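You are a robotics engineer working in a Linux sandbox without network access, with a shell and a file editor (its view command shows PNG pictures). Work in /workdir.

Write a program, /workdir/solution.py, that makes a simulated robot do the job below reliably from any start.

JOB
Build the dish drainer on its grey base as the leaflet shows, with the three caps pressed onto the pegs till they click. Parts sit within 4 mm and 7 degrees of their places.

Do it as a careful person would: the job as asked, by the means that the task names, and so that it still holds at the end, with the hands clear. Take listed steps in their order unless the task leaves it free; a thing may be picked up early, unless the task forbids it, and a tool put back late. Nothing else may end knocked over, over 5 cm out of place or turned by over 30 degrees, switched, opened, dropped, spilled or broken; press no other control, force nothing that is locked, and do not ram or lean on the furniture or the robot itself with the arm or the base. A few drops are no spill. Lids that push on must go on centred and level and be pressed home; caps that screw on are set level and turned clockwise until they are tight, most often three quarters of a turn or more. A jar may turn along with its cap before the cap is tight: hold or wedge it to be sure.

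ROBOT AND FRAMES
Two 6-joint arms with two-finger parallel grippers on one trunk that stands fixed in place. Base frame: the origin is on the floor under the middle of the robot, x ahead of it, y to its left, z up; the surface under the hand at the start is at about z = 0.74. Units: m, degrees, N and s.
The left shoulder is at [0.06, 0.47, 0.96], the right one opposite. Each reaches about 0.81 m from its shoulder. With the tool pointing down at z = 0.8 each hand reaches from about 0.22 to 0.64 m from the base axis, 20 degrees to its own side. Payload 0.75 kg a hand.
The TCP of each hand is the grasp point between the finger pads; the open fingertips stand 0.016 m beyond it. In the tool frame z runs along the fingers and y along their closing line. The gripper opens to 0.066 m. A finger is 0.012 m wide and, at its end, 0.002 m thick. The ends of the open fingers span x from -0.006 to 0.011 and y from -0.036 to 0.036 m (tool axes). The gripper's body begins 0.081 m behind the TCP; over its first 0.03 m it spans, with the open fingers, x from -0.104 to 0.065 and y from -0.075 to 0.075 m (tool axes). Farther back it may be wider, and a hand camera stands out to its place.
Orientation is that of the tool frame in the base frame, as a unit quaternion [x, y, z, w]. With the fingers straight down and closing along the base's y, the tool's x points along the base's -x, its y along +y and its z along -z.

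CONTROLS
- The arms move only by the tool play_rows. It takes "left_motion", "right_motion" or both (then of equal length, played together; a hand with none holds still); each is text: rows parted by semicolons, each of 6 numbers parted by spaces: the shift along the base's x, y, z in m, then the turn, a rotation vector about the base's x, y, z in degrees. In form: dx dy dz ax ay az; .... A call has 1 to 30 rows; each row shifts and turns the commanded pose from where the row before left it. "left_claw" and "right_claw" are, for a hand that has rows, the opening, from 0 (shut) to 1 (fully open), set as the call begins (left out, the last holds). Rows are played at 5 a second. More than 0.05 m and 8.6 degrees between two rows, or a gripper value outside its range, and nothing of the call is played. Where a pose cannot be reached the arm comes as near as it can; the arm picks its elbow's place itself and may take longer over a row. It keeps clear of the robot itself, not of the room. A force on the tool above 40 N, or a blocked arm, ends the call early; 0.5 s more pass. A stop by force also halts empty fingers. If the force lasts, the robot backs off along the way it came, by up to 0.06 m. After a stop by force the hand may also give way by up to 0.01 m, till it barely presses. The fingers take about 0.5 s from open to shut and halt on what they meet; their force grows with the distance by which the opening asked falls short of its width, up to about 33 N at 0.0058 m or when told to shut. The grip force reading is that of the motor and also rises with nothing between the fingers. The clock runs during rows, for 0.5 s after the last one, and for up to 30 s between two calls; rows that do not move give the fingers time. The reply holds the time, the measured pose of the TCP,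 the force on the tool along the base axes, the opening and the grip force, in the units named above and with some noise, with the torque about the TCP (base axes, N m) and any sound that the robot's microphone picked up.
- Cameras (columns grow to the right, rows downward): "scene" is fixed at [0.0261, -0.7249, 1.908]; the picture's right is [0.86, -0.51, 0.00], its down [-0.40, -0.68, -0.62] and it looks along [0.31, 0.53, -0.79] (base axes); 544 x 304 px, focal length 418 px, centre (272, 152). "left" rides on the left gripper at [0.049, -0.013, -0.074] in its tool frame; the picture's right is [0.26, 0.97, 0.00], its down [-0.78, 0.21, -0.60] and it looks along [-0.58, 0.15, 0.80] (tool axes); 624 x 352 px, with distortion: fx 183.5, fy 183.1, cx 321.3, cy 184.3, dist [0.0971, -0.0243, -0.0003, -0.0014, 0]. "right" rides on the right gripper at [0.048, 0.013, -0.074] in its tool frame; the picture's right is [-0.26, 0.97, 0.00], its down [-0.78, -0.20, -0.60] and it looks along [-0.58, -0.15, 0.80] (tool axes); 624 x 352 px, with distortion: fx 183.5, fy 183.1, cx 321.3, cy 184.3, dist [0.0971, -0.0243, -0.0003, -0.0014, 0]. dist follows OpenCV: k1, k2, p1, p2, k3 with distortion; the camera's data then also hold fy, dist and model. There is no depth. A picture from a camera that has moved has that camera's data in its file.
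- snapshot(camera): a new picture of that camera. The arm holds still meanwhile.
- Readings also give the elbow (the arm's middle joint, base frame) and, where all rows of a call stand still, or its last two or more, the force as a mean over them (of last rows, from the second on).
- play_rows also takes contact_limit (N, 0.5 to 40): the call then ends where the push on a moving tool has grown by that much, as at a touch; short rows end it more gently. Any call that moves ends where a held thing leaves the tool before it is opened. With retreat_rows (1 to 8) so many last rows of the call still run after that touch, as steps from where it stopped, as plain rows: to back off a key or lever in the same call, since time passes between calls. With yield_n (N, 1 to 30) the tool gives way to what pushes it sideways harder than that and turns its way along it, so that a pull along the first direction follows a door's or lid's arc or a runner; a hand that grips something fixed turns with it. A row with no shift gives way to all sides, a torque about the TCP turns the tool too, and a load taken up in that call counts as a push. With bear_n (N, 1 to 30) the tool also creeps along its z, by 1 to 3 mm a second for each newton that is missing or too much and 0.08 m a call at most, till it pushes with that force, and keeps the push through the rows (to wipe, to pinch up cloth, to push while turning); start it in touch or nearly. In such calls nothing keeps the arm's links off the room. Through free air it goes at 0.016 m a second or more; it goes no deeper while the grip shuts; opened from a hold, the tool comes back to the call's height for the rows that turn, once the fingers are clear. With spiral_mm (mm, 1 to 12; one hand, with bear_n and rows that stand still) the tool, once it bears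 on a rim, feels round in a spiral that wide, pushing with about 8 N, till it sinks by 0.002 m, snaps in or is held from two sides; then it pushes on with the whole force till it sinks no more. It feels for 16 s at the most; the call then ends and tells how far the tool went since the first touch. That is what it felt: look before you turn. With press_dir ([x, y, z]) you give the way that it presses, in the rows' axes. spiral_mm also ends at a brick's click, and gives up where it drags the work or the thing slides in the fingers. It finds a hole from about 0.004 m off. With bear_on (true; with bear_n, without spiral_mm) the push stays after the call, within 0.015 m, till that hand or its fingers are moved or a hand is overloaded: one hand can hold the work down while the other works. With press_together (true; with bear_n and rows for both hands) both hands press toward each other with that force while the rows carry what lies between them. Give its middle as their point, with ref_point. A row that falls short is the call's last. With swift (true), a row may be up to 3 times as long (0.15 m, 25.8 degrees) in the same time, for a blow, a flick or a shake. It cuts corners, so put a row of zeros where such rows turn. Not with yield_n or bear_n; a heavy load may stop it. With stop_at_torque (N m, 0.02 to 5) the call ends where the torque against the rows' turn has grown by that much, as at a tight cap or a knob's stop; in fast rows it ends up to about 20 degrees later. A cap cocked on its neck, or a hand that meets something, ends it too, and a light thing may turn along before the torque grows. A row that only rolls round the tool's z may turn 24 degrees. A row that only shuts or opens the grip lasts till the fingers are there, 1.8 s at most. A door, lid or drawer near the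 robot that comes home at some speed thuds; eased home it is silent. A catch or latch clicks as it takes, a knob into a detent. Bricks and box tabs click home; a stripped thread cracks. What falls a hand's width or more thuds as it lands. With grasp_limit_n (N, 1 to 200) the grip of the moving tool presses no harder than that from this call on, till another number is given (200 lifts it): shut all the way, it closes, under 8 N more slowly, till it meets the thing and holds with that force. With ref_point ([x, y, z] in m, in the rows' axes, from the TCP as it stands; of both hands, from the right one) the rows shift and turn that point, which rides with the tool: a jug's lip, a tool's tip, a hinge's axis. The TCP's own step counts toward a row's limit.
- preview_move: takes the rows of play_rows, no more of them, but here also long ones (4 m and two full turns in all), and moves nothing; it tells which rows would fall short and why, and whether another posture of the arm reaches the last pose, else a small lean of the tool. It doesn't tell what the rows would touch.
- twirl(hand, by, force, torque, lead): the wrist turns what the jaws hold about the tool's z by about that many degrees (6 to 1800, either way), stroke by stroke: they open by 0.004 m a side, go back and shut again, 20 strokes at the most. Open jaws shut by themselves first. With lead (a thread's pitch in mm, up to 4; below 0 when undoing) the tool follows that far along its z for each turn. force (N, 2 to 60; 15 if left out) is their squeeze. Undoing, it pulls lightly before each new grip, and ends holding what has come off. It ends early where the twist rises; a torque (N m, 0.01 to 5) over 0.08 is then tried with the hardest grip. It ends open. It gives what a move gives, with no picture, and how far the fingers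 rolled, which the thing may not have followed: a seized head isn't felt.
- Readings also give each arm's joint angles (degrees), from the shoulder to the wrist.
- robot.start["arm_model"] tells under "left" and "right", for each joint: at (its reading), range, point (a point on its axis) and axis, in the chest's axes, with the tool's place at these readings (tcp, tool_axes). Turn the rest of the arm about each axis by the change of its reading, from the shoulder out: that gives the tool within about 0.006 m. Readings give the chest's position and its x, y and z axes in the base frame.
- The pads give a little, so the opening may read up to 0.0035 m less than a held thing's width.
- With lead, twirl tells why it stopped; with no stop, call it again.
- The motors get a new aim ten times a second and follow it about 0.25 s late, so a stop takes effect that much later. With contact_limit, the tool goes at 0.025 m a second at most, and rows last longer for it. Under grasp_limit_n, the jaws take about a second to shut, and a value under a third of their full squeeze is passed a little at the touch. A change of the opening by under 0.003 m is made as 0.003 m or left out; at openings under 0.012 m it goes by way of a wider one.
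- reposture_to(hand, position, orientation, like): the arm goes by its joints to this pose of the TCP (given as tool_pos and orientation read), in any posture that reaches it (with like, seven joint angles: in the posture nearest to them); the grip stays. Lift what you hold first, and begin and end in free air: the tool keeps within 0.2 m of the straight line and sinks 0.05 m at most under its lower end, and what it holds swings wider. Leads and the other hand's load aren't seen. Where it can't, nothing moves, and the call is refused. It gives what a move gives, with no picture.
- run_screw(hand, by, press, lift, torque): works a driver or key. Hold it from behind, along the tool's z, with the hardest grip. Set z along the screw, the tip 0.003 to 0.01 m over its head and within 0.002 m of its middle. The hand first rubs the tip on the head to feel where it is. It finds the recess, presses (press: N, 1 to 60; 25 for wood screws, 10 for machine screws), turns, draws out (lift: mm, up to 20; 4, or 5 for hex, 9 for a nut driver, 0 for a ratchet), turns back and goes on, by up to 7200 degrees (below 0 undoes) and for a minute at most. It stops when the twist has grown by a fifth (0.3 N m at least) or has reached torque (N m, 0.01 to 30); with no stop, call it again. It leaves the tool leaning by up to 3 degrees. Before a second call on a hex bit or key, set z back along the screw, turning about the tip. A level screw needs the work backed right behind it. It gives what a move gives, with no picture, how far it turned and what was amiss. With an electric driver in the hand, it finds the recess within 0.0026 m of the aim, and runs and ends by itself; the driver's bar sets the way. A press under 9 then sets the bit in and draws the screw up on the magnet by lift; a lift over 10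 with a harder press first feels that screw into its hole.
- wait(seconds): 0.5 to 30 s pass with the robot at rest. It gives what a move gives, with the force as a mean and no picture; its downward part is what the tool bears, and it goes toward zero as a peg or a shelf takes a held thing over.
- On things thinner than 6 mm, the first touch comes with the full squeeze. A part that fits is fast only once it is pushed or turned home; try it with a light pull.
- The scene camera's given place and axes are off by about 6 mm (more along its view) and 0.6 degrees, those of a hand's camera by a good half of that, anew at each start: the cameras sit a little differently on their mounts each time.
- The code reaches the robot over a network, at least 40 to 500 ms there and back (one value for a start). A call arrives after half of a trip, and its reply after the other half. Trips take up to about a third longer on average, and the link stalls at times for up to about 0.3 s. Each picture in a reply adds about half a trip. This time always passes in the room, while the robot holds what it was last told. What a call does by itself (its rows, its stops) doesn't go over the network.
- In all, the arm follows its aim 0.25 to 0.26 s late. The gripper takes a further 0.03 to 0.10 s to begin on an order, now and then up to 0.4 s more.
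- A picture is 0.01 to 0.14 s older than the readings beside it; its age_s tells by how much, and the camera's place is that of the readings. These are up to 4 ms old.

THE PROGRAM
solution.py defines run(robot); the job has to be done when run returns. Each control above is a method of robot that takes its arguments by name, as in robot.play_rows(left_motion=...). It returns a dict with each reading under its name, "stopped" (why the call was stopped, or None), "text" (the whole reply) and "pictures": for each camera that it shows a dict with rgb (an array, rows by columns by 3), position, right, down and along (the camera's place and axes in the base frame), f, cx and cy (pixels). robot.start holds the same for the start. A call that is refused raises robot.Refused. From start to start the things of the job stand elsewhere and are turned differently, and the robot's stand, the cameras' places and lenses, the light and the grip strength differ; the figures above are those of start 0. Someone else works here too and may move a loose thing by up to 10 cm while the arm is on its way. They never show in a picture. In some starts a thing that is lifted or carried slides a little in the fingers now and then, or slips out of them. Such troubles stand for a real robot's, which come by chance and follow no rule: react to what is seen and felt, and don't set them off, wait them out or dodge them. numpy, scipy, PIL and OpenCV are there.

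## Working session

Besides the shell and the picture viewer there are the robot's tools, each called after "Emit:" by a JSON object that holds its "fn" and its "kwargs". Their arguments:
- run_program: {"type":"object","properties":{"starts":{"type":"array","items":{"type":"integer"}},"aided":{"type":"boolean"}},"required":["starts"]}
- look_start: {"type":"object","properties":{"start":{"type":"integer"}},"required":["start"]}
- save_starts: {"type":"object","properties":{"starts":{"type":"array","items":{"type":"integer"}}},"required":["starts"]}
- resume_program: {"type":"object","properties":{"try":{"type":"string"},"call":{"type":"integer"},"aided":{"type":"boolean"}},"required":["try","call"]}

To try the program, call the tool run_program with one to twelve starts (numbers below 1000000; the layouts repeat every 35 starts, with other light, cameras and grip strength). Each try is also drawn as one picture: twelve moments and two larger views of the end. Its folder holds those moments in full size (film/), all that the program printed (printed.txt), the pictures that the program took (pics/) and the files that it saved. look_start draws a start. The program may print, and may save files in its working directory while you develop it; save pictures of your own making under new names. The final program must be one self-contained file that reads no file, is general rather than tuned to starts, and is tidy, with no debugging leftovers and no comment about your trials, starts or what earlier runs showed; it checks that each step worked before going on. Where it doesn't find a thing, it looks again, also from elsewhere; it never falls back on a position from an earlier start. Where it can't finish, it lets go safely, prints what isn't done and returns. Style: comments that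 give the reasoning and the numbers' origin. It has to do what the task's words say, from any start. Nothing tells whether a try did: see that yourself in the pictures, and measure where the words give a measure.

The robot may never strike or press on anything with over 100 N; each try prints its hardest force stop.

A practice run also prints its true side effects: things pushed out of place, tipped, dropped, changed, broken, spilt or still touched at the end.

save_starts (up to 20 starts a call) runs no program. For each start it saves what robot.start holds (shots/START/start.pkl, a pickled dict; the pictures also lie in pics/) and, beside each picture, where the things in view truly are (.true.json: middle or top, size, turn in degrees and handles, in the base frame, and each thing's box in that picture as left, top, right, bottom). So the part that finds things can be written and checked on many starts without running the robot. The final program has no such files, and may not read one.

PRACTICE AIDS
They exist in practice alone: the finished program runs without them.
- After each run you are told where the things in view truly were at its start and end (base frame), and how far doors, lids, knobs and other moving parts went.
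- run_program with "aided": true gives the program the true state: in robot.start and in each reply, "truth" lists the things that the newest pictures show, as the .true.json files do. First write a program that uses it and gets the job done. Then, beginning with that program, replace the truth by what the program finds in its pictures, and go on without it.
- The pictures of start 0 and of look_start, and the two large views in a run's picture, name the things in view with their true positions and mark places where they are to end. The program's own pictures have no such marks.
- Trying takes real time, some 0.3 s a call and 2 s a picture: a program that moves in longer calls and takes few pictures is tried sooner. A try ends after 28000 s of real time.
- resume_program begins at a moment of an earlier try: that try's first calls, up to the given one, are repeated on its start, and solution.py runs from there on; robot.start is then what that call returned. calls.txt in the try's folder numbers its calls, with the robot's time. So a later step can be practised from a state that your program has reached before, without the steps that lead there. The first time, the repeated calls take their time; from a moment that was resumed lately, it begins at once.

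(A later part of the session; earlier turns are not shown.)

```bash
cd /workdir; cat src/f_world.py src/g_arm.py
```

```text
# ----------------------------------------------------------------------------
# What is known: the poses of the parts and the errors of both arms, with one
# covariance over all of them (an iterated Kalman filter on the edges seen).
# ----------------------------------------------------------------------------
TABLE_Z = 0.74


def sigma(x, y, z, rx, ry, rz):
    """Six standard deviations, given in mm and degrees."""
    return np.array([x * MM, y * MM, z * MM, rx * DEG, ry * DEG, rz * DEG])


def level(xy, yaw):
    """The uncertainty of a thing that is known to stand flat."""
    return sigma(xy, xy, 0.15, 0.05, 0.05, yaw)


def adjoint(T):
    """Takes a twist in the frame T to the frame of T's parent."""
    R, (x, y, z) = T[:3, :3], T[:3, 3]
    return np.block([[R, np.array([[0, -z, y], [z, 0, -x], [-y, x, 0]]) @ R], [np.zeros((3, 3)), R]])


class Hand:
    """Where a hand truly is. The task puts it some millimetres and degrees off its readings; an offset for
    each joint and for the arm's base explains that to 0.5 mm and 0.08 degrees, and 'slack' holds the rest."""
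    SLACK = sigma(0.5, 0.5, 0.5, 0.08, 0.08, 0.08)

    def __init__(self, world, name, start):
        self.world, self.name = world, name
        model = start["arm_model"][name]
        read = pose(Rotation.from_matrix(np.array(model["tool_axes"]).T).as_matrix(),
                    np.add(model["tcp"], start["chest position"]))
        self.given_mount = inv(read) @ Picture(start["pictures"][name]).given
        self.tool = Node(name + " tool", read)
        self.base = world.add(Node(name + " base", shift(*SHOULDER[name])), sigma(7, 4, 3, 0.3, 0.3, 0.3))
        self.offsets = world.add(Angles(name + " offsets", np.zeros(6)), np.array([1.2, 0.6, 0.6, 3, 2, 2.8]) * DEG)
        self.slack = world.add(Node(name + " slack", np.eye(4)), self.SLACK)
        self.camera = world.add(Node(name + " camera", self.given_mount, self.tool), sigma(2, 2, 3.5, 0.25, 0.25, 0.25))
        self.q, self.gap = inverse(name, read), start[name + "_finger_gap"]
        self.last_seen, self.whites = read, []

    def tool_at(self, q):
        return self.base.T @ shift(*-SHOULDER[self.name]) @ forward(self.name, q + self.offsets.T)[0] @ self.slack.T

    def nominal(self, T):
        """The true pose T as an arm without errors in base and slack would have to take it."""
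        return shift(*SHOULDER[self.name]) @ inv(self.base.T) @ T @ inv(self.slack.T)

    def angles_for(self, T, near=None):
        return inverse(self.name, self.nominal(T), near) - self.offsets.T

    def sensitivity(self, q):
        """The tool's own twist for a change of the base, of the offsets and of the slack."""
        true_q = q + self.offsets.T
        R = forward(self.name, true_q)[0][:3, :3]
        return {self.base: adjoint(inv(self.tool.T) @ self.base.T),
                self.offsets: np.kron(np.eye(2), R.T) @ jacobian(self.name, true_q), self.slack: np.eye(6)}

    def forget_slack(self):
        """The slack holds for one neighbourhood: it fades over 0.15 m or 40 degrees."""
        way = untwist(inv(self.last_seen) @ self.tool.T)
        keep = np.exp(-np.linalg.norm(way[:3]) / 0.15 - np.linalg.norm(way[3:]) / (40 * DEG) - 0.03)
        self.slack.T = twist(keep * untwist(self.slack.T))
        self.world.loosen(self.slack, self.SLACK * np.sqrt(1 - keep ** 2), keep)
        self.last_seen = self.tool.T


class World:
    """'bodies' are the things whose place is known."""

    def __init__(self):
        self.index, self.P, self.hands, self.bodies = {}, np.zeros((0, 0)), {}, []

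    def add(self, node, spread):
        self.index[node] = len(self.index)
        self.P = np.pad(self.P, (0, 6))
        self.loosen(node, spread)
        return node

    def block(self, node):
        return slice(6 * self.index[node], 6 * self.index[node] + 6)

    def loosen(self, node, spread, keep=1.0, axes=None):
        """Adds uncertainty, along the node's own axes or those of the frame 'axes' (given in the node's frame)."""
        b = self.block(node)
        self.P[b] *= keep
        self.P[:, b] *= keep
        A = np.eye(6) if axes is None else adjoint(axes)
        self.P[b, b] += A @ np.diag(np.square(spread)) @ A.T

    def put(self, node, T, spread, parent=None, axes=None):
        """Starts the node afresh at T under 'parent'."""
        node.T, node.parent = T, parent
        self.loosen(node, spread, 0.0, axes)
        self.bodies = [body for body in self.bodies if body is not node] + [node]

    def forget(self, node):
        self.bodies = [body for body in self.bodies if node not in body.chain()]

    def turn_round(self, node):
        """Takes the other end of a symmetric thing for its front."""
        b, signs = self.block(node), np.array([-1, -1, 1, -1, -1, 1])
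        node.T = node.T @ flat(0, 0, np.pi)
        self.P[b] *= signs[:, None]
        self.P[:, b] *= signs

    def spread(self, node):
        return np.sqrt(np.diag(self.P)[self.block(node)])

    def save(self):
        return {node: (node.T, node.parent) for node in self.index}, self.P.copy(), self.bodies

    def restore(self, saved):
        for node, (T, parent) in saved[0].items():
            node.T, node.parent = T, parent
        self.P, self.bodies = saved[1].copy(), saved[2]
        self.pose_hands()

    def shift_from(self, saved, x):
        for node, i in self.index.items():
            node.T = node.moved(saved[0][node][0], x[6 * i:6 * i + 6])

    def pose_hands(self, picture=None):
        """Sets the hands as they stood for that picture, or as they stand now."""
        for name, hand in self.hands.items():
            hand.tool.T = hand.tool_at(hand.q if picture is None else picture.angles[name])

    def take(self, hand, data):
        """Makes a picture ready for use."""
        picture = Picture(data)
        hand.q = refine(hand.name, hand.q, picture.given @ inv(hand.given_mount))
        picture.hand, picture.gap = hand, hand.gap
        picture.angles = {name: h.q.copy() for name, h in self.hands.items()}
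        self.pose_hands()
        hand.forget_slack()
        self.pose_hands()
        self.prepare(picture)
        return picture

    def prepare(self, picture):
        hand = picture.hand
        C = hand.camera.world()
        picture.free[:] = True
        picture.hide(fingers(round(picture.gap / MM)), hand.camera.T, 4 + int(2.5 * self.spread(hand.camera)[:2].max() / MM))
        for other in self.hands.values():
            seen_from = inv(other.tool.T) @ C
            if other is not hand and np.linalg.norm(seen_from[:3, 3]) < 0.55:
                picture.hide(fingers(round(other.gap / MM)) + PALM, seen_from, 4)
        rays = picture.coarse_rays() @ C[:3, :3].T
        x, y, _ = (C[:3, 3] + rays * ((TABLE_Z - C[2, 3]) / np.minimum(rays[:, 2:], -1e-3))).T
        bare = (np.abs(x - 0.52) < 0.24) & (np.abs(y) < 0.6)
        bare[bare] = np.isinf(cast([body for body in self.bodies if body.shape.material == GREY], C[:3, 3], rays[bare])[0])
        picture.classify(picture.full_size(bare) > 0, hand.whites)

    def render(self, picture, bodies=None, shrink=0.0):
        """Depth, material and body for every second pixel."""
        self.pose_hands(picture)
        C = picture.hand.camera.world()
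        return cast(self.bodies if bodies is None else bodies, C[:3, 3], picture.coarse_rays() @ C[:3, :3].T, shrink)

    def support(self, picture, bodies=None):
        """For each body, how many pixels it should fill and which share of them has its colour."""
        bodies = self.bodies if bodies is None else bodies
        _, material, which = self.render(picture, bodies, shrink=1.5 * MM)
        pixels, coloured = np.zeros((2, len(bodies)))
        for kind, like in picture.like.items():
            m = (material == kind) & picture.free[::2, ::2].ravel()
            pixels += 4 * np.bincount(which[m], minlength=len(bodies))
            coloured += 4 * np.bincount(which[m], like[::2, ::2].ravel()[m] > 0.3, len(bodies))
        self.pose_hands()
        return {body: (n, k / max(n, 1)) for body, n, k in zip(bodies, pixels, coloured)}

    def rows(self, outline):
        """How far each edge point moves along its normal with each of the unknowns."""
        hands = list(self.hands.values())
        columns = {**self.index, **{hand.tool: len(self.index) + i for i, hand in enumerate(hands)}}
        J = outline.jacobian(columns)
        for hand in hands:
            of_tool = J[:, 6 * columns[hand.tool]:6 * columns[hand.tool] + 6]
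            if of_tool.any():
                for node, M in hand.sensitivity(outline.picture.angles[hand.name]).items():
                    J[:, self.block(node)] += of_tool @ M
        return J[:, :len(self.P)]

    def outline(self, picture, bodies):
        self.pose_hands(picture)
        outline = Outline(picture, picture.hand.camera, bodies, self.bodies)
        outline.locate()
        return outline

    def blur(self, J, P=None):
        """How unsure each point's place is, in pixels."""
        return np.sqrt(np.maximum(((J @ (self.P if P is None else P)) * J).sum(1), 0))

    def doubt(self, body, points, covariance=None):
        """How unsure these points of the body are across its axis, against its parent."""
        P = self.P[self.block(body), self.block(body)] if covariance is None else covariance
        return max(np.sqrt(np.trace(A @ P @ A.T) / 2) for point in points for A in [adjoint(shift(*-np.array(point)))[:2]])

    def foresee(self, picture, body, T):
        """The covariance that a held body would be left with after a picture like this one from the tool pose T."""
        picture.hand.tool.T = T
        outline = Outline(picture, picture.hand.camera, [body], self.bodies)
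        outline.locate()
        J = outline.jacobian({body: 0})
        self.pose_hands()
        P = self.P[self.block(body), self.block(body)]
        return np.linalg.solve(np.eye(6) + P @ J.T @ (J * (2 * outline.weight * ~outline.creases())[:, None]), P)

    def scan(self, pictures, bodies):
        """Where the expectation is too vague for the nearest edge to be the right one: tries many poses
        within it against all edges near by, and draws the next ones round the best."""
        views = []
        for picture in pictures:
            o = self.outline(picture, bodies)
            if len(o.P) > 5:
                J = self.rows(o)
                s, score, _ = o.evidence(np.clip(3 * self.blur(J).max(), 3, 45))
                views.append((J, s[0], score * (o.weight * ~o.creases())[:, None]))
        if not views:
            return np.zeros(len(self.P))
        values, vectors = np.linalg.eigh(self.P)
        root = vectors * np.sqrt(np.maximum(values, 0))
        _, reach, ways = np.linalg.svd(np.vstack([v[0] for v in views]) @ root, full_matrices=False)
        basis = root @ ways[:8].T
        scale = reach[0] / np.sqrt(sum(len(v[0]) for v in views))
        random, mean, spread = np.random.default_rng(0), np.zeros(basis.shape[1]), np.eye(basis.shape[1])
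        for width in np.geomspace(max(scale / 4, 0.7), 0.7, 5):
            z = random.multivariate_normal(mean, spread, 1200)
            z[0] = mean
            total = -0.15 * (z ** 2).sum(1)
            for J, first, score in views:
                wide = ndimage.gaussian_filter1d(ndimage.maximum_filter1d(score, int(2 * width) | 1, axis=1), width, axis=1)
                at = np.rint(2 * (z @ (J @ basis).T - first)).astype(int)
                total += np.pad(wide, ((0, 0), (1, 1)))[np.arange(len(J)), np.clip(at + 1, 0, wide.shape[1] + 1)].sum(1)
            best = z[np.argsort(-total)[:40]]
            mean = best[0]
            spread = (best - mean).T @ (best - mean) / len(best) + 1e-6 * np.eye(len(mean))
        return basis @ mean

    def fit(self, pictures, bodies, scan=False, guess=None):
        """Takes the bodies' edges in. Returns for each body how much of it shows, and which share of that fits."""
        if not bodies:
            return {}
        saved, eye = self.save(), np.eye(len(self.P))
        x = self.scan(pictures, bodies) if scan else np.zeros(len(eye)) if guess is None else guess
        self.shift_from(saved, x)
        H, outlines, widest = np.zeros_like(eye), [], 6.0 if scan or guess is not None else 14.0
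        for narrowing in range(6):
            outlines = [o for o in (self.outline(p, bodies) for p in pictures) if len(o.P) > 2]
            for o in outlines:
                self.pose_hands(o.picture)
                o.reach = np.clip(3 * self.blur(self.rows(o)) + 1.5, 2, max(widest, 2))
                o.match(o.reach)
            for iteration in range(3):
                H, g = np.zeros_like(eye), np.zeros(len(eye))
                for o in outlines:
                    self.pose_hands(o.picture)
                    o.locate()
                    J, e, c = self.rows(o), o.residual(), np.maximum(o.reach / (2 + 1.5 * iteration), 0.45)
                    w = o.strength * o.weight / (c * (1 + (e / c) ** 2)) ** 2 * np.where(o.creases(), 0.15 * (o.reach < 3), 1)
                    H += J.T @ (J * w[:, None])
                    g += J.T @ (w * e)
                x = np.linalg.solve(eye + self.P @ H, self.P @ (g + H @ x))
                self.shift_from(saved, x)
            widest = 0.55 * max((np.percentile(o.reach, 90) for o in outlines), default=0)
            if widest < 1.2 and narrowing:
                break
        self.P = np.linalg.solve(eye + self.P @ H, self.P)
        self.P = (self.P + self.P.T) / 2
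        shown, fitting = np.zeros((2, len(bodies)))
        for o in outlines:
            self.pose_hands(o.picture)
            o.locate()
            weight = o.weight * ~o.creases()
            shown += np.bincount(o.owner, weight, len(bodies))
            fitting += np.bincount(o.owner, weight * (np.abs(o.residual()) < 0.9) * (o.strength > 0.12), len(bodies))
        self.outlines = outlines
        self.pose_hands()
        return {body: (n, k / max(n, 1e-6)) for body, n, k in zip(bodies, shown, fitting)}

    def refit(self, pictures, before, spreads):
        """Fits everything anew to all these pictures at once, from what was known of the hands 'before' them.
        That outvotes an early mistake, which would stay in a fit picture by picture."""
        guess, self.P = np.zeros(len(self.P)), before[1].copy()
        for node in self.index:
            if node in self.bodies:
                self.loosen(node, spreads(node), 0.0)
            elif node.kind is None:
                old = before[0][node][0]
                guess[self.block(node)], node.T = node.T - old if isinstance(node, Angles) else untwist(inv(old) @ node.T), old
        return self.fit(pictures, self.bodies, guess=guess)

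    def fit_mount(self, hand, pictures):
        """Finds the camera's place on the hand from the open fingers. In the mean of several pictures
        they stay sharp while the background blurs."""
        grey = cv2.GaussianBlur(np.mean([p.rgb.mean(2) for p in pictures], 0), (0, 0), 0.6)
        lens, edges = pictures[0], np.repeat(FINGER_EDGES, (4, 14, 14), 0)
        along = np.r_[np.linspace(0.2, 0.8, 4), np.linspace(0.08, 0.92, 14), np.linspace(0.08, 0.92, 14)][:, None]
        points = edges[:, 0] + along * (edges[:, 1] - edges[:, 0]) + (0, lens.gap / 2, 0)
        points, ahead = (np.vstack([p, p * (1, -1, 1)]) for p in (points, points + 0.001 * (edges[:, 1] - edges[:, 0])))
        side = np.repeat([1, -1], len(edges))[:, None]
        b, saved = self.block(hand.camera), self.save()

        def pixels(x, which=points):
            return lens.project(apply(inv(saved[0][hand.camera][0] @ twist(x)), which))[0]

        def contrast(uv, normal):
            """How much lighter it is just outside the finger than just inside."""
            out, inside = ((uv + k * normal).astype(np.float32) for k in (0.5, -0.5))
            return np.maximum(cv2.remap(grey, out[..., 0], out[..., 1], cv2.INTER_LINEAR)
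                              - cv2.remap(grey, inside[..., 0], inside[..., 1], cv2.INTER_LINEAR), 0)

        x, H, eye = np.zeros(len(self.P)), np.zeros_like(self.P), np.eye(len(self.P))
        normal = unit(pixels(x[b], ahead) - pixels(x[b]))[:, ::-1] * (-1, 1) * side
        # A millimetre is 2.5 px this close, so the search begins on a grid over three sigmas.
        grid = np.array(list(itertools.product(np.arange(-7, 7.1, 0.7), np.arange(-7, 7.1, 0.7), np.arange(-10, 11, 2)))) * MM
        seen = lens.project((apply(inv(hand.camera.T), points) - grid[:, None]).reshape(-1, 3))[0].reshape(len(grid), -1, 2)
        rise = contrast(seen, 3 * normal)
        x[b][:3] = grid[np.argmax((rise / (rise + 25)).sum(1))]
        for reach in (4, 3, 2, 2):
            uv = pixels(x[b])
            s = np.arange(-2 * reach - 1, 2 * reach + 2) / 2
            rise = contrast(uv[:, None] + s[:, None] * normal[:, None], normal[:, None])
            best = np.argmax((rise * np.exp(-0.5 * (s / reach) ** 2))[:, 1:-1], 1) + 1
            lo, top, hi = (rise[np.arange(len(best)), best + i] for i in (-1, 0, 1))
            goal = uv + (s[best] + np.clip(0.25 * (lo - hi) / np.minimum(lo - 2 * top + hi, -1e-6), -0.5, 0.5))[:, None] * normal
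            J = np.stack([((pixels(x[b] + 1e-6 * d) - uv) * normal).sum(1) * 1e6 for d in np.eye(6)], 1)
            for iteration in range(3):
                e, c = ((goal - pixels(x[b])) * normal).sum(1), max(0.5, reach / (2 + 1.5 * iteration))
                w = 0.2 * top / (top + 8) / (c * (1 + (e / c) ** 2)) ** 2
                H[b, b], g = J.T @ (J * w[:, None]), np.zeros(len(x))
                g[b] = J.T @ (w * e)
                x = np.linalg.solve(eye + self.P @ H, self.P @ (g + H @ x))
        share = np.mean(np.abs(e) < 0.8)
        if share > 0.7:
            self.shift_from(saved, x)
            self.P = np.linalg.solve(eye + self.P @ H, self.P)
            self.pose_hands()
        return share


# ----------------------------------------------------------------------------
# Driving an arm. Each joint is a spring with dry friction: its command has to
# lead it by the sag under its load, plus a band of play toward where it goes.
# ----------------------------------------------------------------------------
GIVE = np.array([0.2, 0.14, 0.15, 0.4, 0.4, 0.8]) * DEG     # turn of each joint per N m
REACH = 0.586           # shoulder to wrist; the straight arm's 0.606 leaves no room to steer
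FULL_GAP = 0.066
STILL = np.array([0.03, 0.04, 0.06, 0.1, 0.08, 0.15]) * DEG    # not worth a move: each is some 0.3 mm at the tool


class Stopped(Exception):
    """A move ended early."""


def weight_torques(hand, q):
    """What the links' weights (0.8, 0.7 and 0.8 kg explain the sag) do to the joints."""
    T, points, axes = forward(hand, q)
    masses = ((1, (points[1] + points[2]) / 2, 0.8), (2, (points[2] + points[4]) / 2, 0.7), (3, points[4] + 0.09 * T[:3, 2], 0.8))
    return np.array([sum(9.81 * m * axes[j] @ np.cross(UP, at - points[j]) for link, at, m in masses if link >= j)
                     for j in range(3)] + [0, 0, 0])


class Arm(Hand):
    def __init__(self, world, name, robot):
        super().__init__(world, name, robot.start)
        self.robot = robot
        self.read(robot.start)
        self.claw, self.wide = 1.0, np.zeros(6)
        self.lose_command()

    def read(self, reply):
        name, mirror = self.name, -1 if self.name == "left" else 1
        angles = np.delete(reply[name + "_joint angles"], 2) * DEG * (mirror, 1, 1, mirror, 1, mirror)
        self.q = refine(name, angles, pose(Rotation.from_quat(reply[name + "_orientation"]).as_matrix(), reply[name + "_tool_pos"]))
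        self.gap, self.force = reply[name + "_finger_gap"], np.array(reply[name + "_contact_force"])
        self.tool.T = self.tool_at(self.q)
        self.heard = " ".join(line for line in reply.get("text", "").splitlines() if line.startswith("heard"))

    def sag_and_play(self, q):
        """The shoulder's friction grows with its load; the bands were measured in small steps to and fro."""
        load = weight_torques(self.name, q)
        return -GIVE * load, np.array([0.3, 0.11 * abs(load[1]) + 0.03, 0.58, 0.1, 0.1, 0.36]) * DEG + self.wide

    def lose_command(self):
        """At the start and after a stop the command is not known exactly."""
        self.bias, self.side = np.zeros(6), np.zeros(6)
        self.command = forward(self.name, self.q + self.sag_and_play(self.q)[0])[0]

    def lead(self):
        return refine(self.name, refine(self.name, self.q, self.command), self.command) - self.q

    def play(self, commands, still=0, **options):
        """Takes the command through these poses, in rows that stay under the limits of 0.05 m and 8.6 degrees."""
        rows = []
        for T in commands:
            step = np.r_[T[:3, 3] - self.command[:3, 3], rotvec(T[:3, :3] @ self.command[:3, :3].T) / DEG]
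            n = 1 + int(max(np.linalg.norm(step[:3]) / 0.049, np.linalg.norm(step[3:]) / 8.5))
            rows += [step / n] * n
            self.command = T
        rows += [np.zeros(6)] * still
        for i in range(0, len(rows), 30):
            text = ";".join(" ".join("%.6f" % v for v in row) for row in rows[i:i + 30])
            reply = self.robot.play_rows(**{self.name + "_motion": text, self.name + "_claw": self.claw}, **options)
            for arm in self.world.hands.values():
                arm.read(reply)
            if reply["stopped"] or "out of reach" in reply["text"]:
                self.lose_command()
                if "commanded pose is now the measured one" in reply["text"]:
                    self.command = forward(self.name, self.q)[0]
                raise Stopped(reply["stopped"] or "out of reach")
        return reply

    def follow(self, path, still=0, learn=True, push=np.zeros(6)):
        """Takes the joints through these readings. In free air, what is left of the lead is learnt as bias.
        'push' is a force and a torque that the tool is to exert at the end."""
        before, last, side, commands = self.q, self.q.copy(), self.side.copy(), []
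        for i, q in enumerate(path):
            moving = np.abs(q - last) > STILL
            side[moving], last[moving] = np.sign(q - last)[moving], q[moving]
            sag, play = self.sag_and_play(q)
            strain = GIVE * (push @ jacobian(self.name, q)) * (i + 1) / len(path)
            commands.append(forward(self.name, last + sag + self.bias + play * side + strain)[0])
        self.play(commands, still)
        self.side = side
        if learn:
            short = (last - self.q) * (last != before)
            far = np.abs(last - before).max() > 8 * DEG
            self.bias += short * (0.6 if far else np.array([0.4, 0.4, 0.35, 0.25, 0.25, 0.25]))
            self.wide += short * side * (0.03 if far else 0.08)

    def line(self, T, step=0.02, still=0, learn=True):
        """Straight to the true pose T."""
        A = self.tool_at(self.q)
        way, turn = T[:3, 3] - A[:3, 3], rotvec(T[:3, :3] @ A[:3, :3].T)
        n = 1 + int(max(np.linalg.norm(way) / step, np.linalg.norm(turn) / (6 * DEG)))
        self.through([pose(rot(turn * s) @ A[:3, :3], A[:3, 3] + way * s) for s in np.arange(1, n + 1) / n], still, learn)

    def glide(self, way, rows=1):
        """Shifts the command without turning it: each turn makes the wrist jump by some tenths of a degree.
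        That is exact as long as no joint has to reverse."""
        before = self.q
        self.play([shift(*way * (i + 1) / rows) @ self.command for i in range(rows)])
        self.side = np.where(np.abs(self.q - before) > STILL, np.sign(self.q - before), self.side)

    def miss(self, T, lever=0.05):
        way = untwist(inv(T) @ self.tool_at(self.q))
        return np.linalg.norm(way[:3]) + lever * np.linalg.norm(way[3:])

    def settle(self, T, within=0.7 * MM, step=0.02):
        """The motors' aims come in steps of about 0.5 mm at the tool, so there is no coming nearer than that."""
        for _ in range(4):
            self.line(T, step)
            if self.miss(T) < within:
                break

    def pull_in(self, T, stretch=0.0):
        """T, drawn level toward the shoulder as far as it is out of reach."""
        w = wrist_of(self.name, self.nominal(T))
        over = np.hypot(*w[:2]) - np.sqrt(max((REACH + stretch) ** 2 - w[2] ** 2, 0.01))
        return shift(*-unit(w[:2]) * max(over, 0)) @ T

    def across(self, A, B, step=0.035):
        """Poses after A up to B. Lean and turn change apart, so that what is level at both ends stays level,
        and the turn goes the way round that the hand's joint allows."""
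        ends = []
        for T in (A, B):
            R = T[:3, :3] @ pointing()
            turn = np.arctan2(R[1, 0] - R[0, 1], R[0, 0] + R[1, 1])
            azimuth = np.arctan2(*wrist_of(self.name, T)[1::-1])
            ends.append(np.r_[T[:3, 3], rotvec(rot(-turn * UP) @ R), azimuth + wrap(turn - azimuth)])
        change = ends[1] - ends[0]
        n = 1 + int(max(np.linalg.norm(change[:3]) / step, np.linalg.norm(change[3:]) / (7 * DEG)))
        return [self.pull_in(pose(rot(v[6] * UP) @ rot(v[3:6]) @ pointing(), v[:3]))
                for v in np.linspace(*ends, n + 1)[1:]]

    def climb(self, T, z, start=None):
        """Straight up or down over T to the height z, in steps that begin and end short."""
        start = T[2, 3] if start is None else start
        s = np.linspace(0, 1, 3 + int(abs(z - start) / 0.03))[1:]
        self.through([self.pull_in(shift(0, 0, start - T[2, 3] + (z - start) * k) @ T) for k in s * s * (3 - 2 * s)])

    def through(self, poses, still=0, learn=True):
        self.follow(list(itertools.accumulate(poses, lambda q, P: self.angles_for(P, q), initial=self.q))[1:], still, learn)

    def grip(self, gap, rows=3):
        self.claw = float(np.clip(gap / FULL_GAP, 0, 1))
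        self.play([], rows)

    def look(self):
        picture = self.world.take(self, self.robot.snapshot(camera=self.name)["pictures"][self.name])
        picture.n = self.robot.n  #dev
        return picture
```

```bash
cd /workdir; cat dev/harness.py dev/drop.py dev/replay.py dev/main.py dev/build.py; cat tmp/w3.py tmp/c1.py tmp/p2.py; cat src/e_kin.py
```

```text
# ---- development harness ----
import pickle, os, time, io, traceback
np.set_printoptions(suppress=True, linewidth=200, precision=3)
U = np.r_[[1000] * 3, [1 / DEG] * 3]
LOG, DEV = [], dict(robot=None, files=False)
def log(*a):
    r = DEV['robot']; LOG.append(('%d ' % r.n if r else '') + ' '.join(' '.join(str(v).split()) if isinstance(v, np.ndarray) else str(v) for v in a).replace('[ ', '[').replace(' ]', ']'))
    if DEV['files']: open('log.txt', 'a').write(LOG[-1] + '\n')
class Rec:
    def __init__(s, robot, n=0):
        s.r, s.start, s.Refused, s.n, s.log, s.truth, s.last = robot, robot.start, robot.Refused, n, [], [], {}
    def __getattr__(s, name):
        def call(**kw):
            r = getattr(s.r, name)(**kw); s.n += 1; s.last = r
            if r.get('truth') and name == 'snapshot': s.truth = r['truth']
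            s.log.append((s.n, name, kw, {k: v for k, v in r.items() if k != 'pictures'}))
            more = [l for l in r['text'].split('\n') if not l.startswith(('left_', 'right_', 'chest', 't:')) and 'joints allow' not in l]
            if more and name != 'snapshot': log('  !!', ' | '.join(more)[:300])
            return r
        return call
def shared():
    d = {k: v for k, v in globals().items() if isinstance(v, type) and v.__module__ == Job.__module__}
    d.update({'S' + k: v for k, v in SHAPES.items()}); d.update({'K' + k: v for k, v in KINDS.items()}); d['robot'] = DEV['robot']
    return d
def dumps(job):
    ids = {id(v): k for k, v in shared().items()}; f = io.BytesIO(); p = pickle.Pickler(f); p.persistent_id = lambda o: ids.get(id(o))
    job.scene.outlines = []; p.dump(job); return f.getvalue()
def loads(b):
    u = pickle.Unpickler(io.BytesIO(b)); u.persistent_load = shared().__getitem__; return u.load()
def upgrade(job):
    for a in job.arms.values(): a.__dict__.setdefault('whites', [])
    job.__dict__.setdefault('sweeps', 1); job.__dict__.setdefault('tray_set', True)
    for b in job.scene.index: b.__dict__.setdefault('doubts', 0)
def checkpoint(job, name):
    job.mark = name
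    if DEV['files']:
        open('ck%04d.pkl' % DEV['robot'].n, 'wb').write(dumps(job)); pickle.dump(DEV['robot'].log, open('log.pkl', 'wb'))
    log('CK', name, 't', DEV['robot'].last.get('t'))
def describe(arm, T):
    q = inverse(arm.name, T) / DEG
    return 'reach %.3f lean %.0f q456 %.0f %.0f %.0f' % (np.linalg.norm(wrist_of(arm.name, T)), np.arccos(np.clip(-T[2, 2], -1, 1)) / DEG, *q[3:])
def relative_spread(w, arm, body, spot):
    pts = [(-.038, 0, 0), (.038, 0, 0)] if body.kind == 'hoop' else [(0, 0, 0)]
    def f(): w.pose_hands(); return (apply(body.world(), pts) - apply(spot.goal(), pts))[:, :2].ravel()
    saved, f0 = w.save(), f(); nodes = [body, arm.slack, arm.offsets, arm.base, w.tray] + [s.body for s in spot.supports if s.body]; J = np.zeros((len(f0), len(w.P)))
    for n in nodes:
        for i in range(6):
            T = n.T; n.T = n.moved(T, np.eye(6)[i] * 1e-5); J[:, w.block(n).start + i] = (f() - f0) * 1e5; n.T = T
    w.pose_hands(); return (np.sqrt(np.diag(J @ w.P @ J.T)) * 1000).round(1)
def DRAW(o, k=2):
    im = cv2.resize(o.picture.rgb.astype(np.uint8)[..., ::-1], None, fx=k, fy=k, interpolation=cv2.INTER_CUBIC)
    for uv, e, st in zip(o.uv, o.residual(), o.strength):
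        cv2.circle(im, tuple(np.rint(((uv + .5) * k - .5) * 16).astype(int)), 10, (255, 0, 255) if st < .15 else (0, 255, 0) if abs(e) < .9 else (0, 0, 255), -1, cv2.LINE_AA, 4)
    return im
MIDDLE = dict(tray=10, bearer=13, hoop=49, peg=55, cap=9, cup=44.5, holder=12); MIDDLE['hoop rail'] = 14; MIDDLE['peg rail'] = 21.5
def versus(b):
    X = b.world(); c = apply(X, (0, 0, MIDDLE[b.kind] * MM)); ts = [t for t in DEV['robot'].truth if TKIND.get(t['name'], t['name']) == b.kind]
    if not ts: return ''
    t = min(ts, key=lambda t: np.linalg.norm(c - t['centre'])); d = (c - t['centre']) * 1000
    return ' T(%.0f %.0f %.0f y%.1f t%.0f)' % (*d, wrap(yaw_of(X) / DEG - t['yaw'], 90) * (b.kind not in ('peg', 'cap', 'cup')), np.arccos(np.clip(X[2, 2], -1, 1)) / DEG - t['tilt'])
def note_view(job, arm, picture, saved, fits, colours, odd, needed):
    w = job.scene
    if DEV['files']: cv2.imwrite('v%04d.jpg' % getattr(picture, 'n', DEV['robot'].n), DRAW(w.outlines[0]) if w.outlines else picture.rgb[..., ::-1], [1, 85])
    after, T1 = w.save(), arm.camera.world(); w.restore(saved); T0 = arm.camera.world(); w.restore(after); needed = [b for b in needed if b in saved[0]]
    log('   see', (untwist(inv(T0) @ T1) * U).round(1)[:3], *['%s %s %d/%.2f c%.2f' % (b.kind, ' '.join(str((untwist(inv(saved[0][b][0]) @ b.T) * U).round(1)).split()), *fits.get(b, (0, 0)), colours.get(b, (0, 0))[1]) + versus(b) for b in needed], 'tray' + versus(w.tray),
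        *['ODD %s %d/%.2f c%d/%.2f' % (b.kind, *fits[b], *colours[b]) for b in odd])
TKIND = {'drainer base': 'tray', 'notched bearer': 'bearer', 'plate hoop': 'hoop', 'glass peg': 'peg', 'cutlery cup': 'cup', 'peg cap': 'cap', 'hoop holder': 'holder'}
def judge(truth):
    B = [(k, flat(*t['centre'][:2], (t['yaw'] + (90 if k in ('bearer', 'hoop') else 0)) * DEG, t['foot_top_z'][0])) for t in truth for k in [TKIND.get(t['name'], t['name'])]]
    tray = [T for k, T in B if k == 'tray']
    if not tray: return 'no truth'
    res = []
    for turn in (0, np.pi):
        out = []
        for k, T in B:
            if k in KINDS:
                e = min(((untwist(inv(tray[0] @ flat(0, 0, turn) @ S) @ T)[:3] * 1000) for S in dict(STEPS)[k]), key=np.linalg.norm); out.append((k, np.linalg.norm(e)))
        res.append(out)
    out = min(res, key=lambda o: sum(min(e, 20) for _, e in o))
    return 'JUDGE %s ' % ('ok' if max(e for _, e in out) < 3.5 else 'BAD') + ' '.join('%s%s%.1f' % (k[0], k[-1], e) for k, e in out)
def dev_run(robot):
    t = time.process_time(); DEV['files'] = True; pickle.dump(robot.start, open('start.pkl', 'wb'))
    r = DEV['robot'] = Rec(robot); resume = robot.start.get('t', 0) > 0
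    try:
        if resume:
            f = open('/workdir/dev/resume.txt').read().strip(); r.n = int(f[-8:-4]); job = loads(open('/workdir/runs/' + f, 'rb').read()); upgrade(job); job.resume()
        else: Job(r).run()
    except Exception:
        log(traceback.format_exc()); print(traceback.format_exc()[-300:])
    pickle.dump(r.log, open('log.pkl', 'wb')); r.snapshot(camera='scene')
    log(judge(r.truth), 'calls', r.n, 't', r.log[-2][3].get('t'), 'cpu %.0f' % (time.process_time() - t)); print(LOG[-1])
class Dropped(Exception): pass
def fly_and_drop(job, arm, T, fraction):
    through = arm.through
    def cut(poses, still=0, learn=True):
        if len(poses) > 1 and np.linalg.norm(poses[-1][:2, 3] - poses[0][:2, 3]) > 0.02:
            k = max(1, min(len(poses), int(round(fraction * len(poses)))))
            through(poses[:k]); arm.claw = min(1, (arm.gap + 0.02) / FULL_GAP); through(poses[k:k + 2] or poses[-1:], 3); raise Dropped()
        through(poses, still, learn)
    arm.through = cut
    try: job.travel(arm, T); arm.grip(arm.gap + 0.02, 5)
    except (Dropped, Stopped): pass
    finally: del arm.through
def drop_one(job, kind, fraction):
    scene = job.scene
    body, legs = next_route(scene, kind)
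    hand, G, spot = legs[0]; arm = job.arms[hand]
    job.pick(arm, body, G)
    T = arm.pull_in(shift(0, 0, spot.entry + 0.03) @ spot.goal() @ job.best_turn(arm, body, spot) @ inv(body.T))
    fly_and_drop(job, arm, T, fraction)
    scene.lose(body); job.load[arm] = None
    log('DROP', kind, fraction, body.place().round(3))
    checkpoint(job, 'drop ' + kind)
    pictures = job.look_round(body.place())
    for p in pictures: job.take_in(p)
    clues = Clues(scene, pictures, SHAPES[kind])
    found = sorted([clues.best_pose(p) for p in clues.peaks(body.place()[:2] - 0.2, body.place()[:2] + 0.2)], key=lambda f: -f[0])
    log('FOUND', [(round(float(s), 2), X[:3, 3].round(3).tolist()) for s, X in found])
    if found:
        X = found[0][1]; place = apply(X, SHAPES[kind].skin().mean(0))
        azimuth = np.arctan2(*(place - SHOULDER[arm.name])[1::-1])
        for aside, yaw in ((180, 0), (-90, 55), (90, -55)):
            job.take_in(job.view(arm, place + 0.03 * heading(azimuth + aside * DEG), azimuth / DEG + yaw, 0.17))
        scene.put(body, X, sigma(2, 2, 2, 3, 3, 3))
    log('DROPEND', kind); checkpoint(job, 'dropend')
    scene.parts[kind].remove(body)
def experiment(self):
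    random = np.random.default_rng(int(1e4 * self.arms['left'].q[0]) % 1000)
    scene = self.scene
    def guarded(f, *a):
        for i in range(4):
            try:
                if i: self.recover()
                return f(*a)
            except (Trouble, Stopped) as e: log('TROUBLE', e); checkpoint(self, 'trouble')
        raise GiveUp('too many')
    def some(name, n):
        while sum(s.body is not None for s in scene.seats[name]) < n:
            checkpoint(self, name); body, legs = next_route(scene, name)
            if not legs: raise GiveUp('no way ' + name)
            self.carry(body, legs)
    try:
        self.survey(); checkpoint(self, 'survey'); guarded(self.set_tray)
        for name, n in (('bearer', 2), ('hoop rail', 2), ('peg rail', 1), ('hoop', 2)): guarded(some, name, n)
        for kind in ('hoop', 'peg', 'cap', 'hoop', 'cap', 'cup', 'peg'):
            try: guarded(drop_one, self, kind, random.uniform(0.15, 1.1))
            except (GiveUp, IndexError) as e: log('SKIP', kind, repr(e))
    except GiveUp as e: log('GIVEUP', e)
Job.run = experiment
import sys,glob,os; sys.path.insert(0,'/workdir'); os.chdir('/workdir')
for f in sorted(glob.glob('/workdir/src/[a-y]_*.py'))+['dev/harness.py']: exec(compile(open(f).read(),f,'exec'))
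from tools import *
def picture_data(f):
    d=json.load(open(f.replace('.png','.json'))); d['rgb']=cv2.imread(f)[...,::-1].copy(); return d
class Replay:
    class Refused(Exception): pass
    class End(BaseException): pass
    def __init__(s,run,after=0,until=10**6):
        s.log=[l for l in pickle.load(open(f'/workdir/runs/{run}/log.pkl','rb'))]; s.i=0; s.n=after; s.last={}; s.truth=[]
        s.start=pickle.load(open(f'/workdir/runs/{run}/start.pkl','rb')) if os.path.exists(f'/workdir/runs/{run}/start.pkl') else None
        snaps=[l[0] for l in s.log if l[1]=='snapshot']
        files=sorted([f for f in glob.glob(f'/workdir/runs/{run}/pics/*.png') if '/000_' not in f and 'scene' not in f],key=lambda f:int(f.split('/')[-1].split('_')[0]))
        s.files=dict(zip(snaps,files if len(files)<=len(snaps) or s.log[0][0]==1 else files[-len(snaps):]))
        s.log=[l for l in s.log if after<l[0]<=until]; DEV['robot']=s; s.prev=None
    def __getattr__(s,name):
        if name.startswith('__'): raise AttributeError(name)
        def call(**kw):
            skipped=None
            while True:
                if s.i>=len(s.log): raise Replay.End()
                n,what,k,r=s.log[s.i]
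                if what==name or what=='snapshot': break
                s.i+=1; skipped=r
            if skipped is not None:
                for arm in s.job.arms.values(): arm.read(skipped)
                s.prev=skipped
            if what!=name: return s.prev
            s.i+=1; r=dict(r); s.n=n; s.last=r
            if name=='snapshot': r['pictures']={k['camera']:picture_data(s.files[n])}; s.truth=r.get('truth',[])
            else: s.prev=r
            return r
        return call
def from_checkpoint(run,n,until=10**6):
    r=Replay(run,n,until); r.job=loads(open(f'/workdir/runs/{run}/ck{n:04d}.pkl','rb').read()); return r.job
def from_checkpoint(run,n,until=10**6):
    r=Replay(run,n,until); r.job=loads(open(f'/workdir/runs/{run}/ck{n:04d}.pkl','rb').read())
    for a in r.job.arms.values(): a.__dict__.setdefault('whites',[])
    return r.job
def run(robot): dev_run(robot)
import sys,glob,pickle
sys.path.insert(0,'/workdir')
src=''.join(open(f).read() for f in sorted(glob.glob('/workdir/src/[a-y]_*.py')))
for f in sys.argv[1:]: src+=open(f).read()
open('/workdir/solution.py','w').write(src)
compile(src,'solution.py','exec'); print(len(src.splitlines()),'lines')
exec(open('/workdir/dev/replay.py').read())
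job=from_checkpoint(sys.argv[1],int(sys.argv[2]),int(sys.argv[3])); upgrade(job)
t=time.time()
try: job.resume()
except (Replay.End,Stopped,Trouble) as e: print(repr(e))
print('\n'.join(l[:190] for l in LOG)); print(time.time()-t)
exec(open('/workdir/dev/replay.py').read())
job=from_checkpoint('032_start38',83,94); upgrade(job); scene=job.scene
body=job.load[job.arms['right']]; scene.lose(body); job.load[job.arms['right']]=None
P=job.look_round(body.place())
for p in P: job.take_in(p)
t=time.time(); c=Clues(scene,P,SHAPES['bearer']); pk=c.peaks(body.place()[:2]-.2,body.place()[:2]+.2); print(pk,time.time()-t)
for p in pk:
    s,X=c.best_pose(p); print(s,X.round(3),time.time()-t)
from sv import *
import replay
EDGE={23:.362,3:.218,8:.219,34:.178,33:.361,32:.181,6:.318,27:.219}
CAPS={23:[(.43,-.07),(.48,-.09),(.48,-.34)],3:[(.39,-.27),(.29,-.45),(.55,-.09)],8:[(.36,-.16),(.34,-.36),(.6,-.1)],34:[(.35,-.17),(.22,-.46),(.32,-.34)],33:[(.445,-.245),(.445,-.165),(.395,-.035)],32:[(.22,-.1),(.59,-.255),(.42,-.4)],6:[(.35,.02),(.36,-.04),(.4,-.33)],27:[(.28,-.16),(.29,-.1),(.27,.04)]}
try: FULL=pickle.load(open('dev/full.pkl','rb'))
except: FULL={}
def true_scene(s):
    w=Scene(); n={}
    B=[b for b in LAY[s] if b[0]!='cap']; tray=[T for k,T in B if k=='tray'][0]
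    w.edge=FULL[s][0] if s in FULL else EDGE.get(s,tray[0,3]-.21)
    caps=FULL[s][1] if s in FULL else CAPS.get(s) or [T[:2,3] for k,T in LAY[s] if k=='cap'][:1]
    caps=list(caps)+[(w.edge+.04,y) for y in (-.5,-.44,-.56)][:3-len(caps)]
    for k,T in B+[('cap',shift(*c,.74)) for c in caps]:
        b=w.parts[k][n.setdefault(k,0)]; n[k]+=1; w.put(b,T,level(1,1))
    for k,sl in w.slots.items():
        for b,x in zip(w.parts[k],sl): w.put(b,x.T,level(1,1),w.holder); x.body=b
    w.bound_table(); return w
def do(w,b,leg):
    h,G,spot=leg; old=w.spot_of(b)
    if old: old.body=None
    w.put(b,spot.T,level(1,1),spot.parent); spot.body=b
if __name__=='__main__':
  for s in [int(a) for a in sys.argv[1:]] or range(35):
    w=true_scene(s); t=time.time(); LOG.clear(); way,turn=plan_tray(w); out=[LOG[-1][10:]]; t1=time.time()-t
    w.tray.T=w.tray.T@flat(0,0,turn)
    if way.any():
        for b in in_the_way(w,way):
            leg=best_aside(w,b,way); out.append('aside %s %s'%(b.kind,leg and leg[2].T[:2,3].round(2)))
            if leg: do(w,b,leg)
        out.append('tow %.0f'%best_tow(w,way)[0]); w.tray.T=shift(*way)@w.tray.T
    out.append('T%s %d |'%(w.tray.T[:2,3].round(2),yaw_of(w.tray.T)/DEG))
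    for name,seats in w.seats.items():
        o=[]
        for i in range(8):
            if all(x.body for x in seats): break
            b,legs=next_route(w,name)
            if not legs: o.append('FAIL'); break
            o.append('%.0f'%float(LOG[-1].split()[-1])+''.join(l[0][0].upper() for l in legs))
            for l in legs: do(w,b,l)
        out.append(name[0]+name[-1]+':'+','.join(o))
    print(s,*out,'%.0f+%.0fs'%(t1,time.time()-t-t1),flush=True)


# ----------------------------------------------------------------------------
# The arms' geometry, as the arm model in robot.start gives it. The six angles
# are: heading, shoulder, elbow, forearm roll, wrist bend and hand roll.
# ----------------------------------------------------------------------------
SHOULDER = {"left": np.array([0.06, 0.47, 0.96]), "right": np.array([0.06, -0.47, 0.96])}
UPPER_ARM, FOREARM, HAND_LENGTH = np.array([0.06, 0.0, 0.3]), 0.3, 0.1997
JOINT_AXES = np.eye(3)[[2, 1, 1, 0, 1, 0]]
TOOL_AXES = np.array([[0.0, 0, 1], [0, 1, 0], [-1, 0, 0]])
JOINT_LOW = np.array([-175, -104, 2, -175, -105, -175]) * DEG
JOINT_HIGH = np.array([175, 70, 178, 175, 126, 175]) * DEG


def forward(hand, q):
    """The tool's pose, and a point on each joint's axis with that axis."""
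    R, p, points, axes = np.eye(3), SHOULDER[hand], [], []
    links = (np.zeros(3), UPPER_ARM, np.zeros(3), (FOREARM, 0, 0), np.zeros(3), (HAND_LENGTH, 0, 0))
    for axis, angle, link in zip(JOINT_AXES, q - np.array([0, 0, np.pi / 2, 0, 0, 0]), links):
        points.append(p)
        axes.append(R @ axis)
        R = R @ rot(axis * angle)
        p = p + R @ link
    return pose(R @ TOOL_AXES, p), np.array(points), np.array(axes)


def jacobian(hand, q):
    """Shift of the TCP and turn of the tool, in base axes, for a turn of each joint."""
    T, points, axes = forward(hand, q)
    return np.c_[np.cross(axes, T[:3, 3] - points), axes].T


def wrist_of(hand, T):
    """From the shoulder to the wrist; T may be a stack of poses."""
    return T[..., :3, 3] - HAND_LENGTH * T[..., :3, 2] - SHOULDER[hand]


def inverse(hand, T, near=None):
    """The angles with the elbow up; the arm is stretched toward what it cannot reach. The wrist may bend
    either way: the one is taken that leaves the forearm's roll nearest to that of 'near', or to zero."""
    x, y, z = np.moveaxis(wrist_of(hand, T), -1, 0)
    a, d = np.linalg.norm(UPPER_ARM), np.sqrt(x * x + y * y + z * z)
    at_shoulder = np.arccos(np.clip((a * a + d * d - FOREARM ** 2) / (2 * a * d), -1, 1))
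    at_elbow = np.arccos(np.clip((d * d - a * a - FOREARM ** 2) / (2 * a * FOREARM), -1, 1))
    crank = np.arctan2(UPPER_ARM[0], UPPER_ARM[2])
    turn, shoulder, elbow = np.arctan2(y, x), np.arctan2(np.hypot(x, y), z) - at_shoulder - crank, at_elbow + crank
    ahead = heading(turn) * np.sin(shoulder + elbow)[..., None] + UP * np.cos(shoulder + elbow)[..., None]
    left = heading(turn + np.pi / 2)
    R = np.stack([ahead, left, np.cross(ahead, left)], -2) @ T[..., :3, :3] @ TOOL_AXES.T
    roll, spin = np.arctan2(R[..., 1, 0], -R[..., 2, 0]), np.arctan2(R[..., 0, 1], R[..., 0, 2])
    other = np.abs(wrap(roll - (0 if near is None else near[3]))) > np.pi / 2
    bend = np.arccos(np.clip(R[..., 0, 0], -1, 1)) * np.where(other, -1, 1)
    return np.stack([turn, shoulder, elbow, wrap(roll + np.pi * other), bend, wrap(spin + np.pi * other)], -1)


def refine(hand, q, T):
    """Angles near q that fit the pose T: a pose is read finer (0.03 mm, 0.04 degrees) than they are (0.03 degrees)."""
    now, weight = forward(hand, q)[0], 1 / np.repeat([0.03 * MM, 0.04 * DEG], 3)
    J = jacobian(hand, q) * weight[:, None]
    error = np.r_[T[:3, 3] - now[:3, 3], rotvec(T[:3, :3] @ now[:3, :3].T)] * weight
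    return q + np.linalg.solve(J.T @ J + np.eye(6) / (0.1 * DEG) ** 2, J.T @ error)
```

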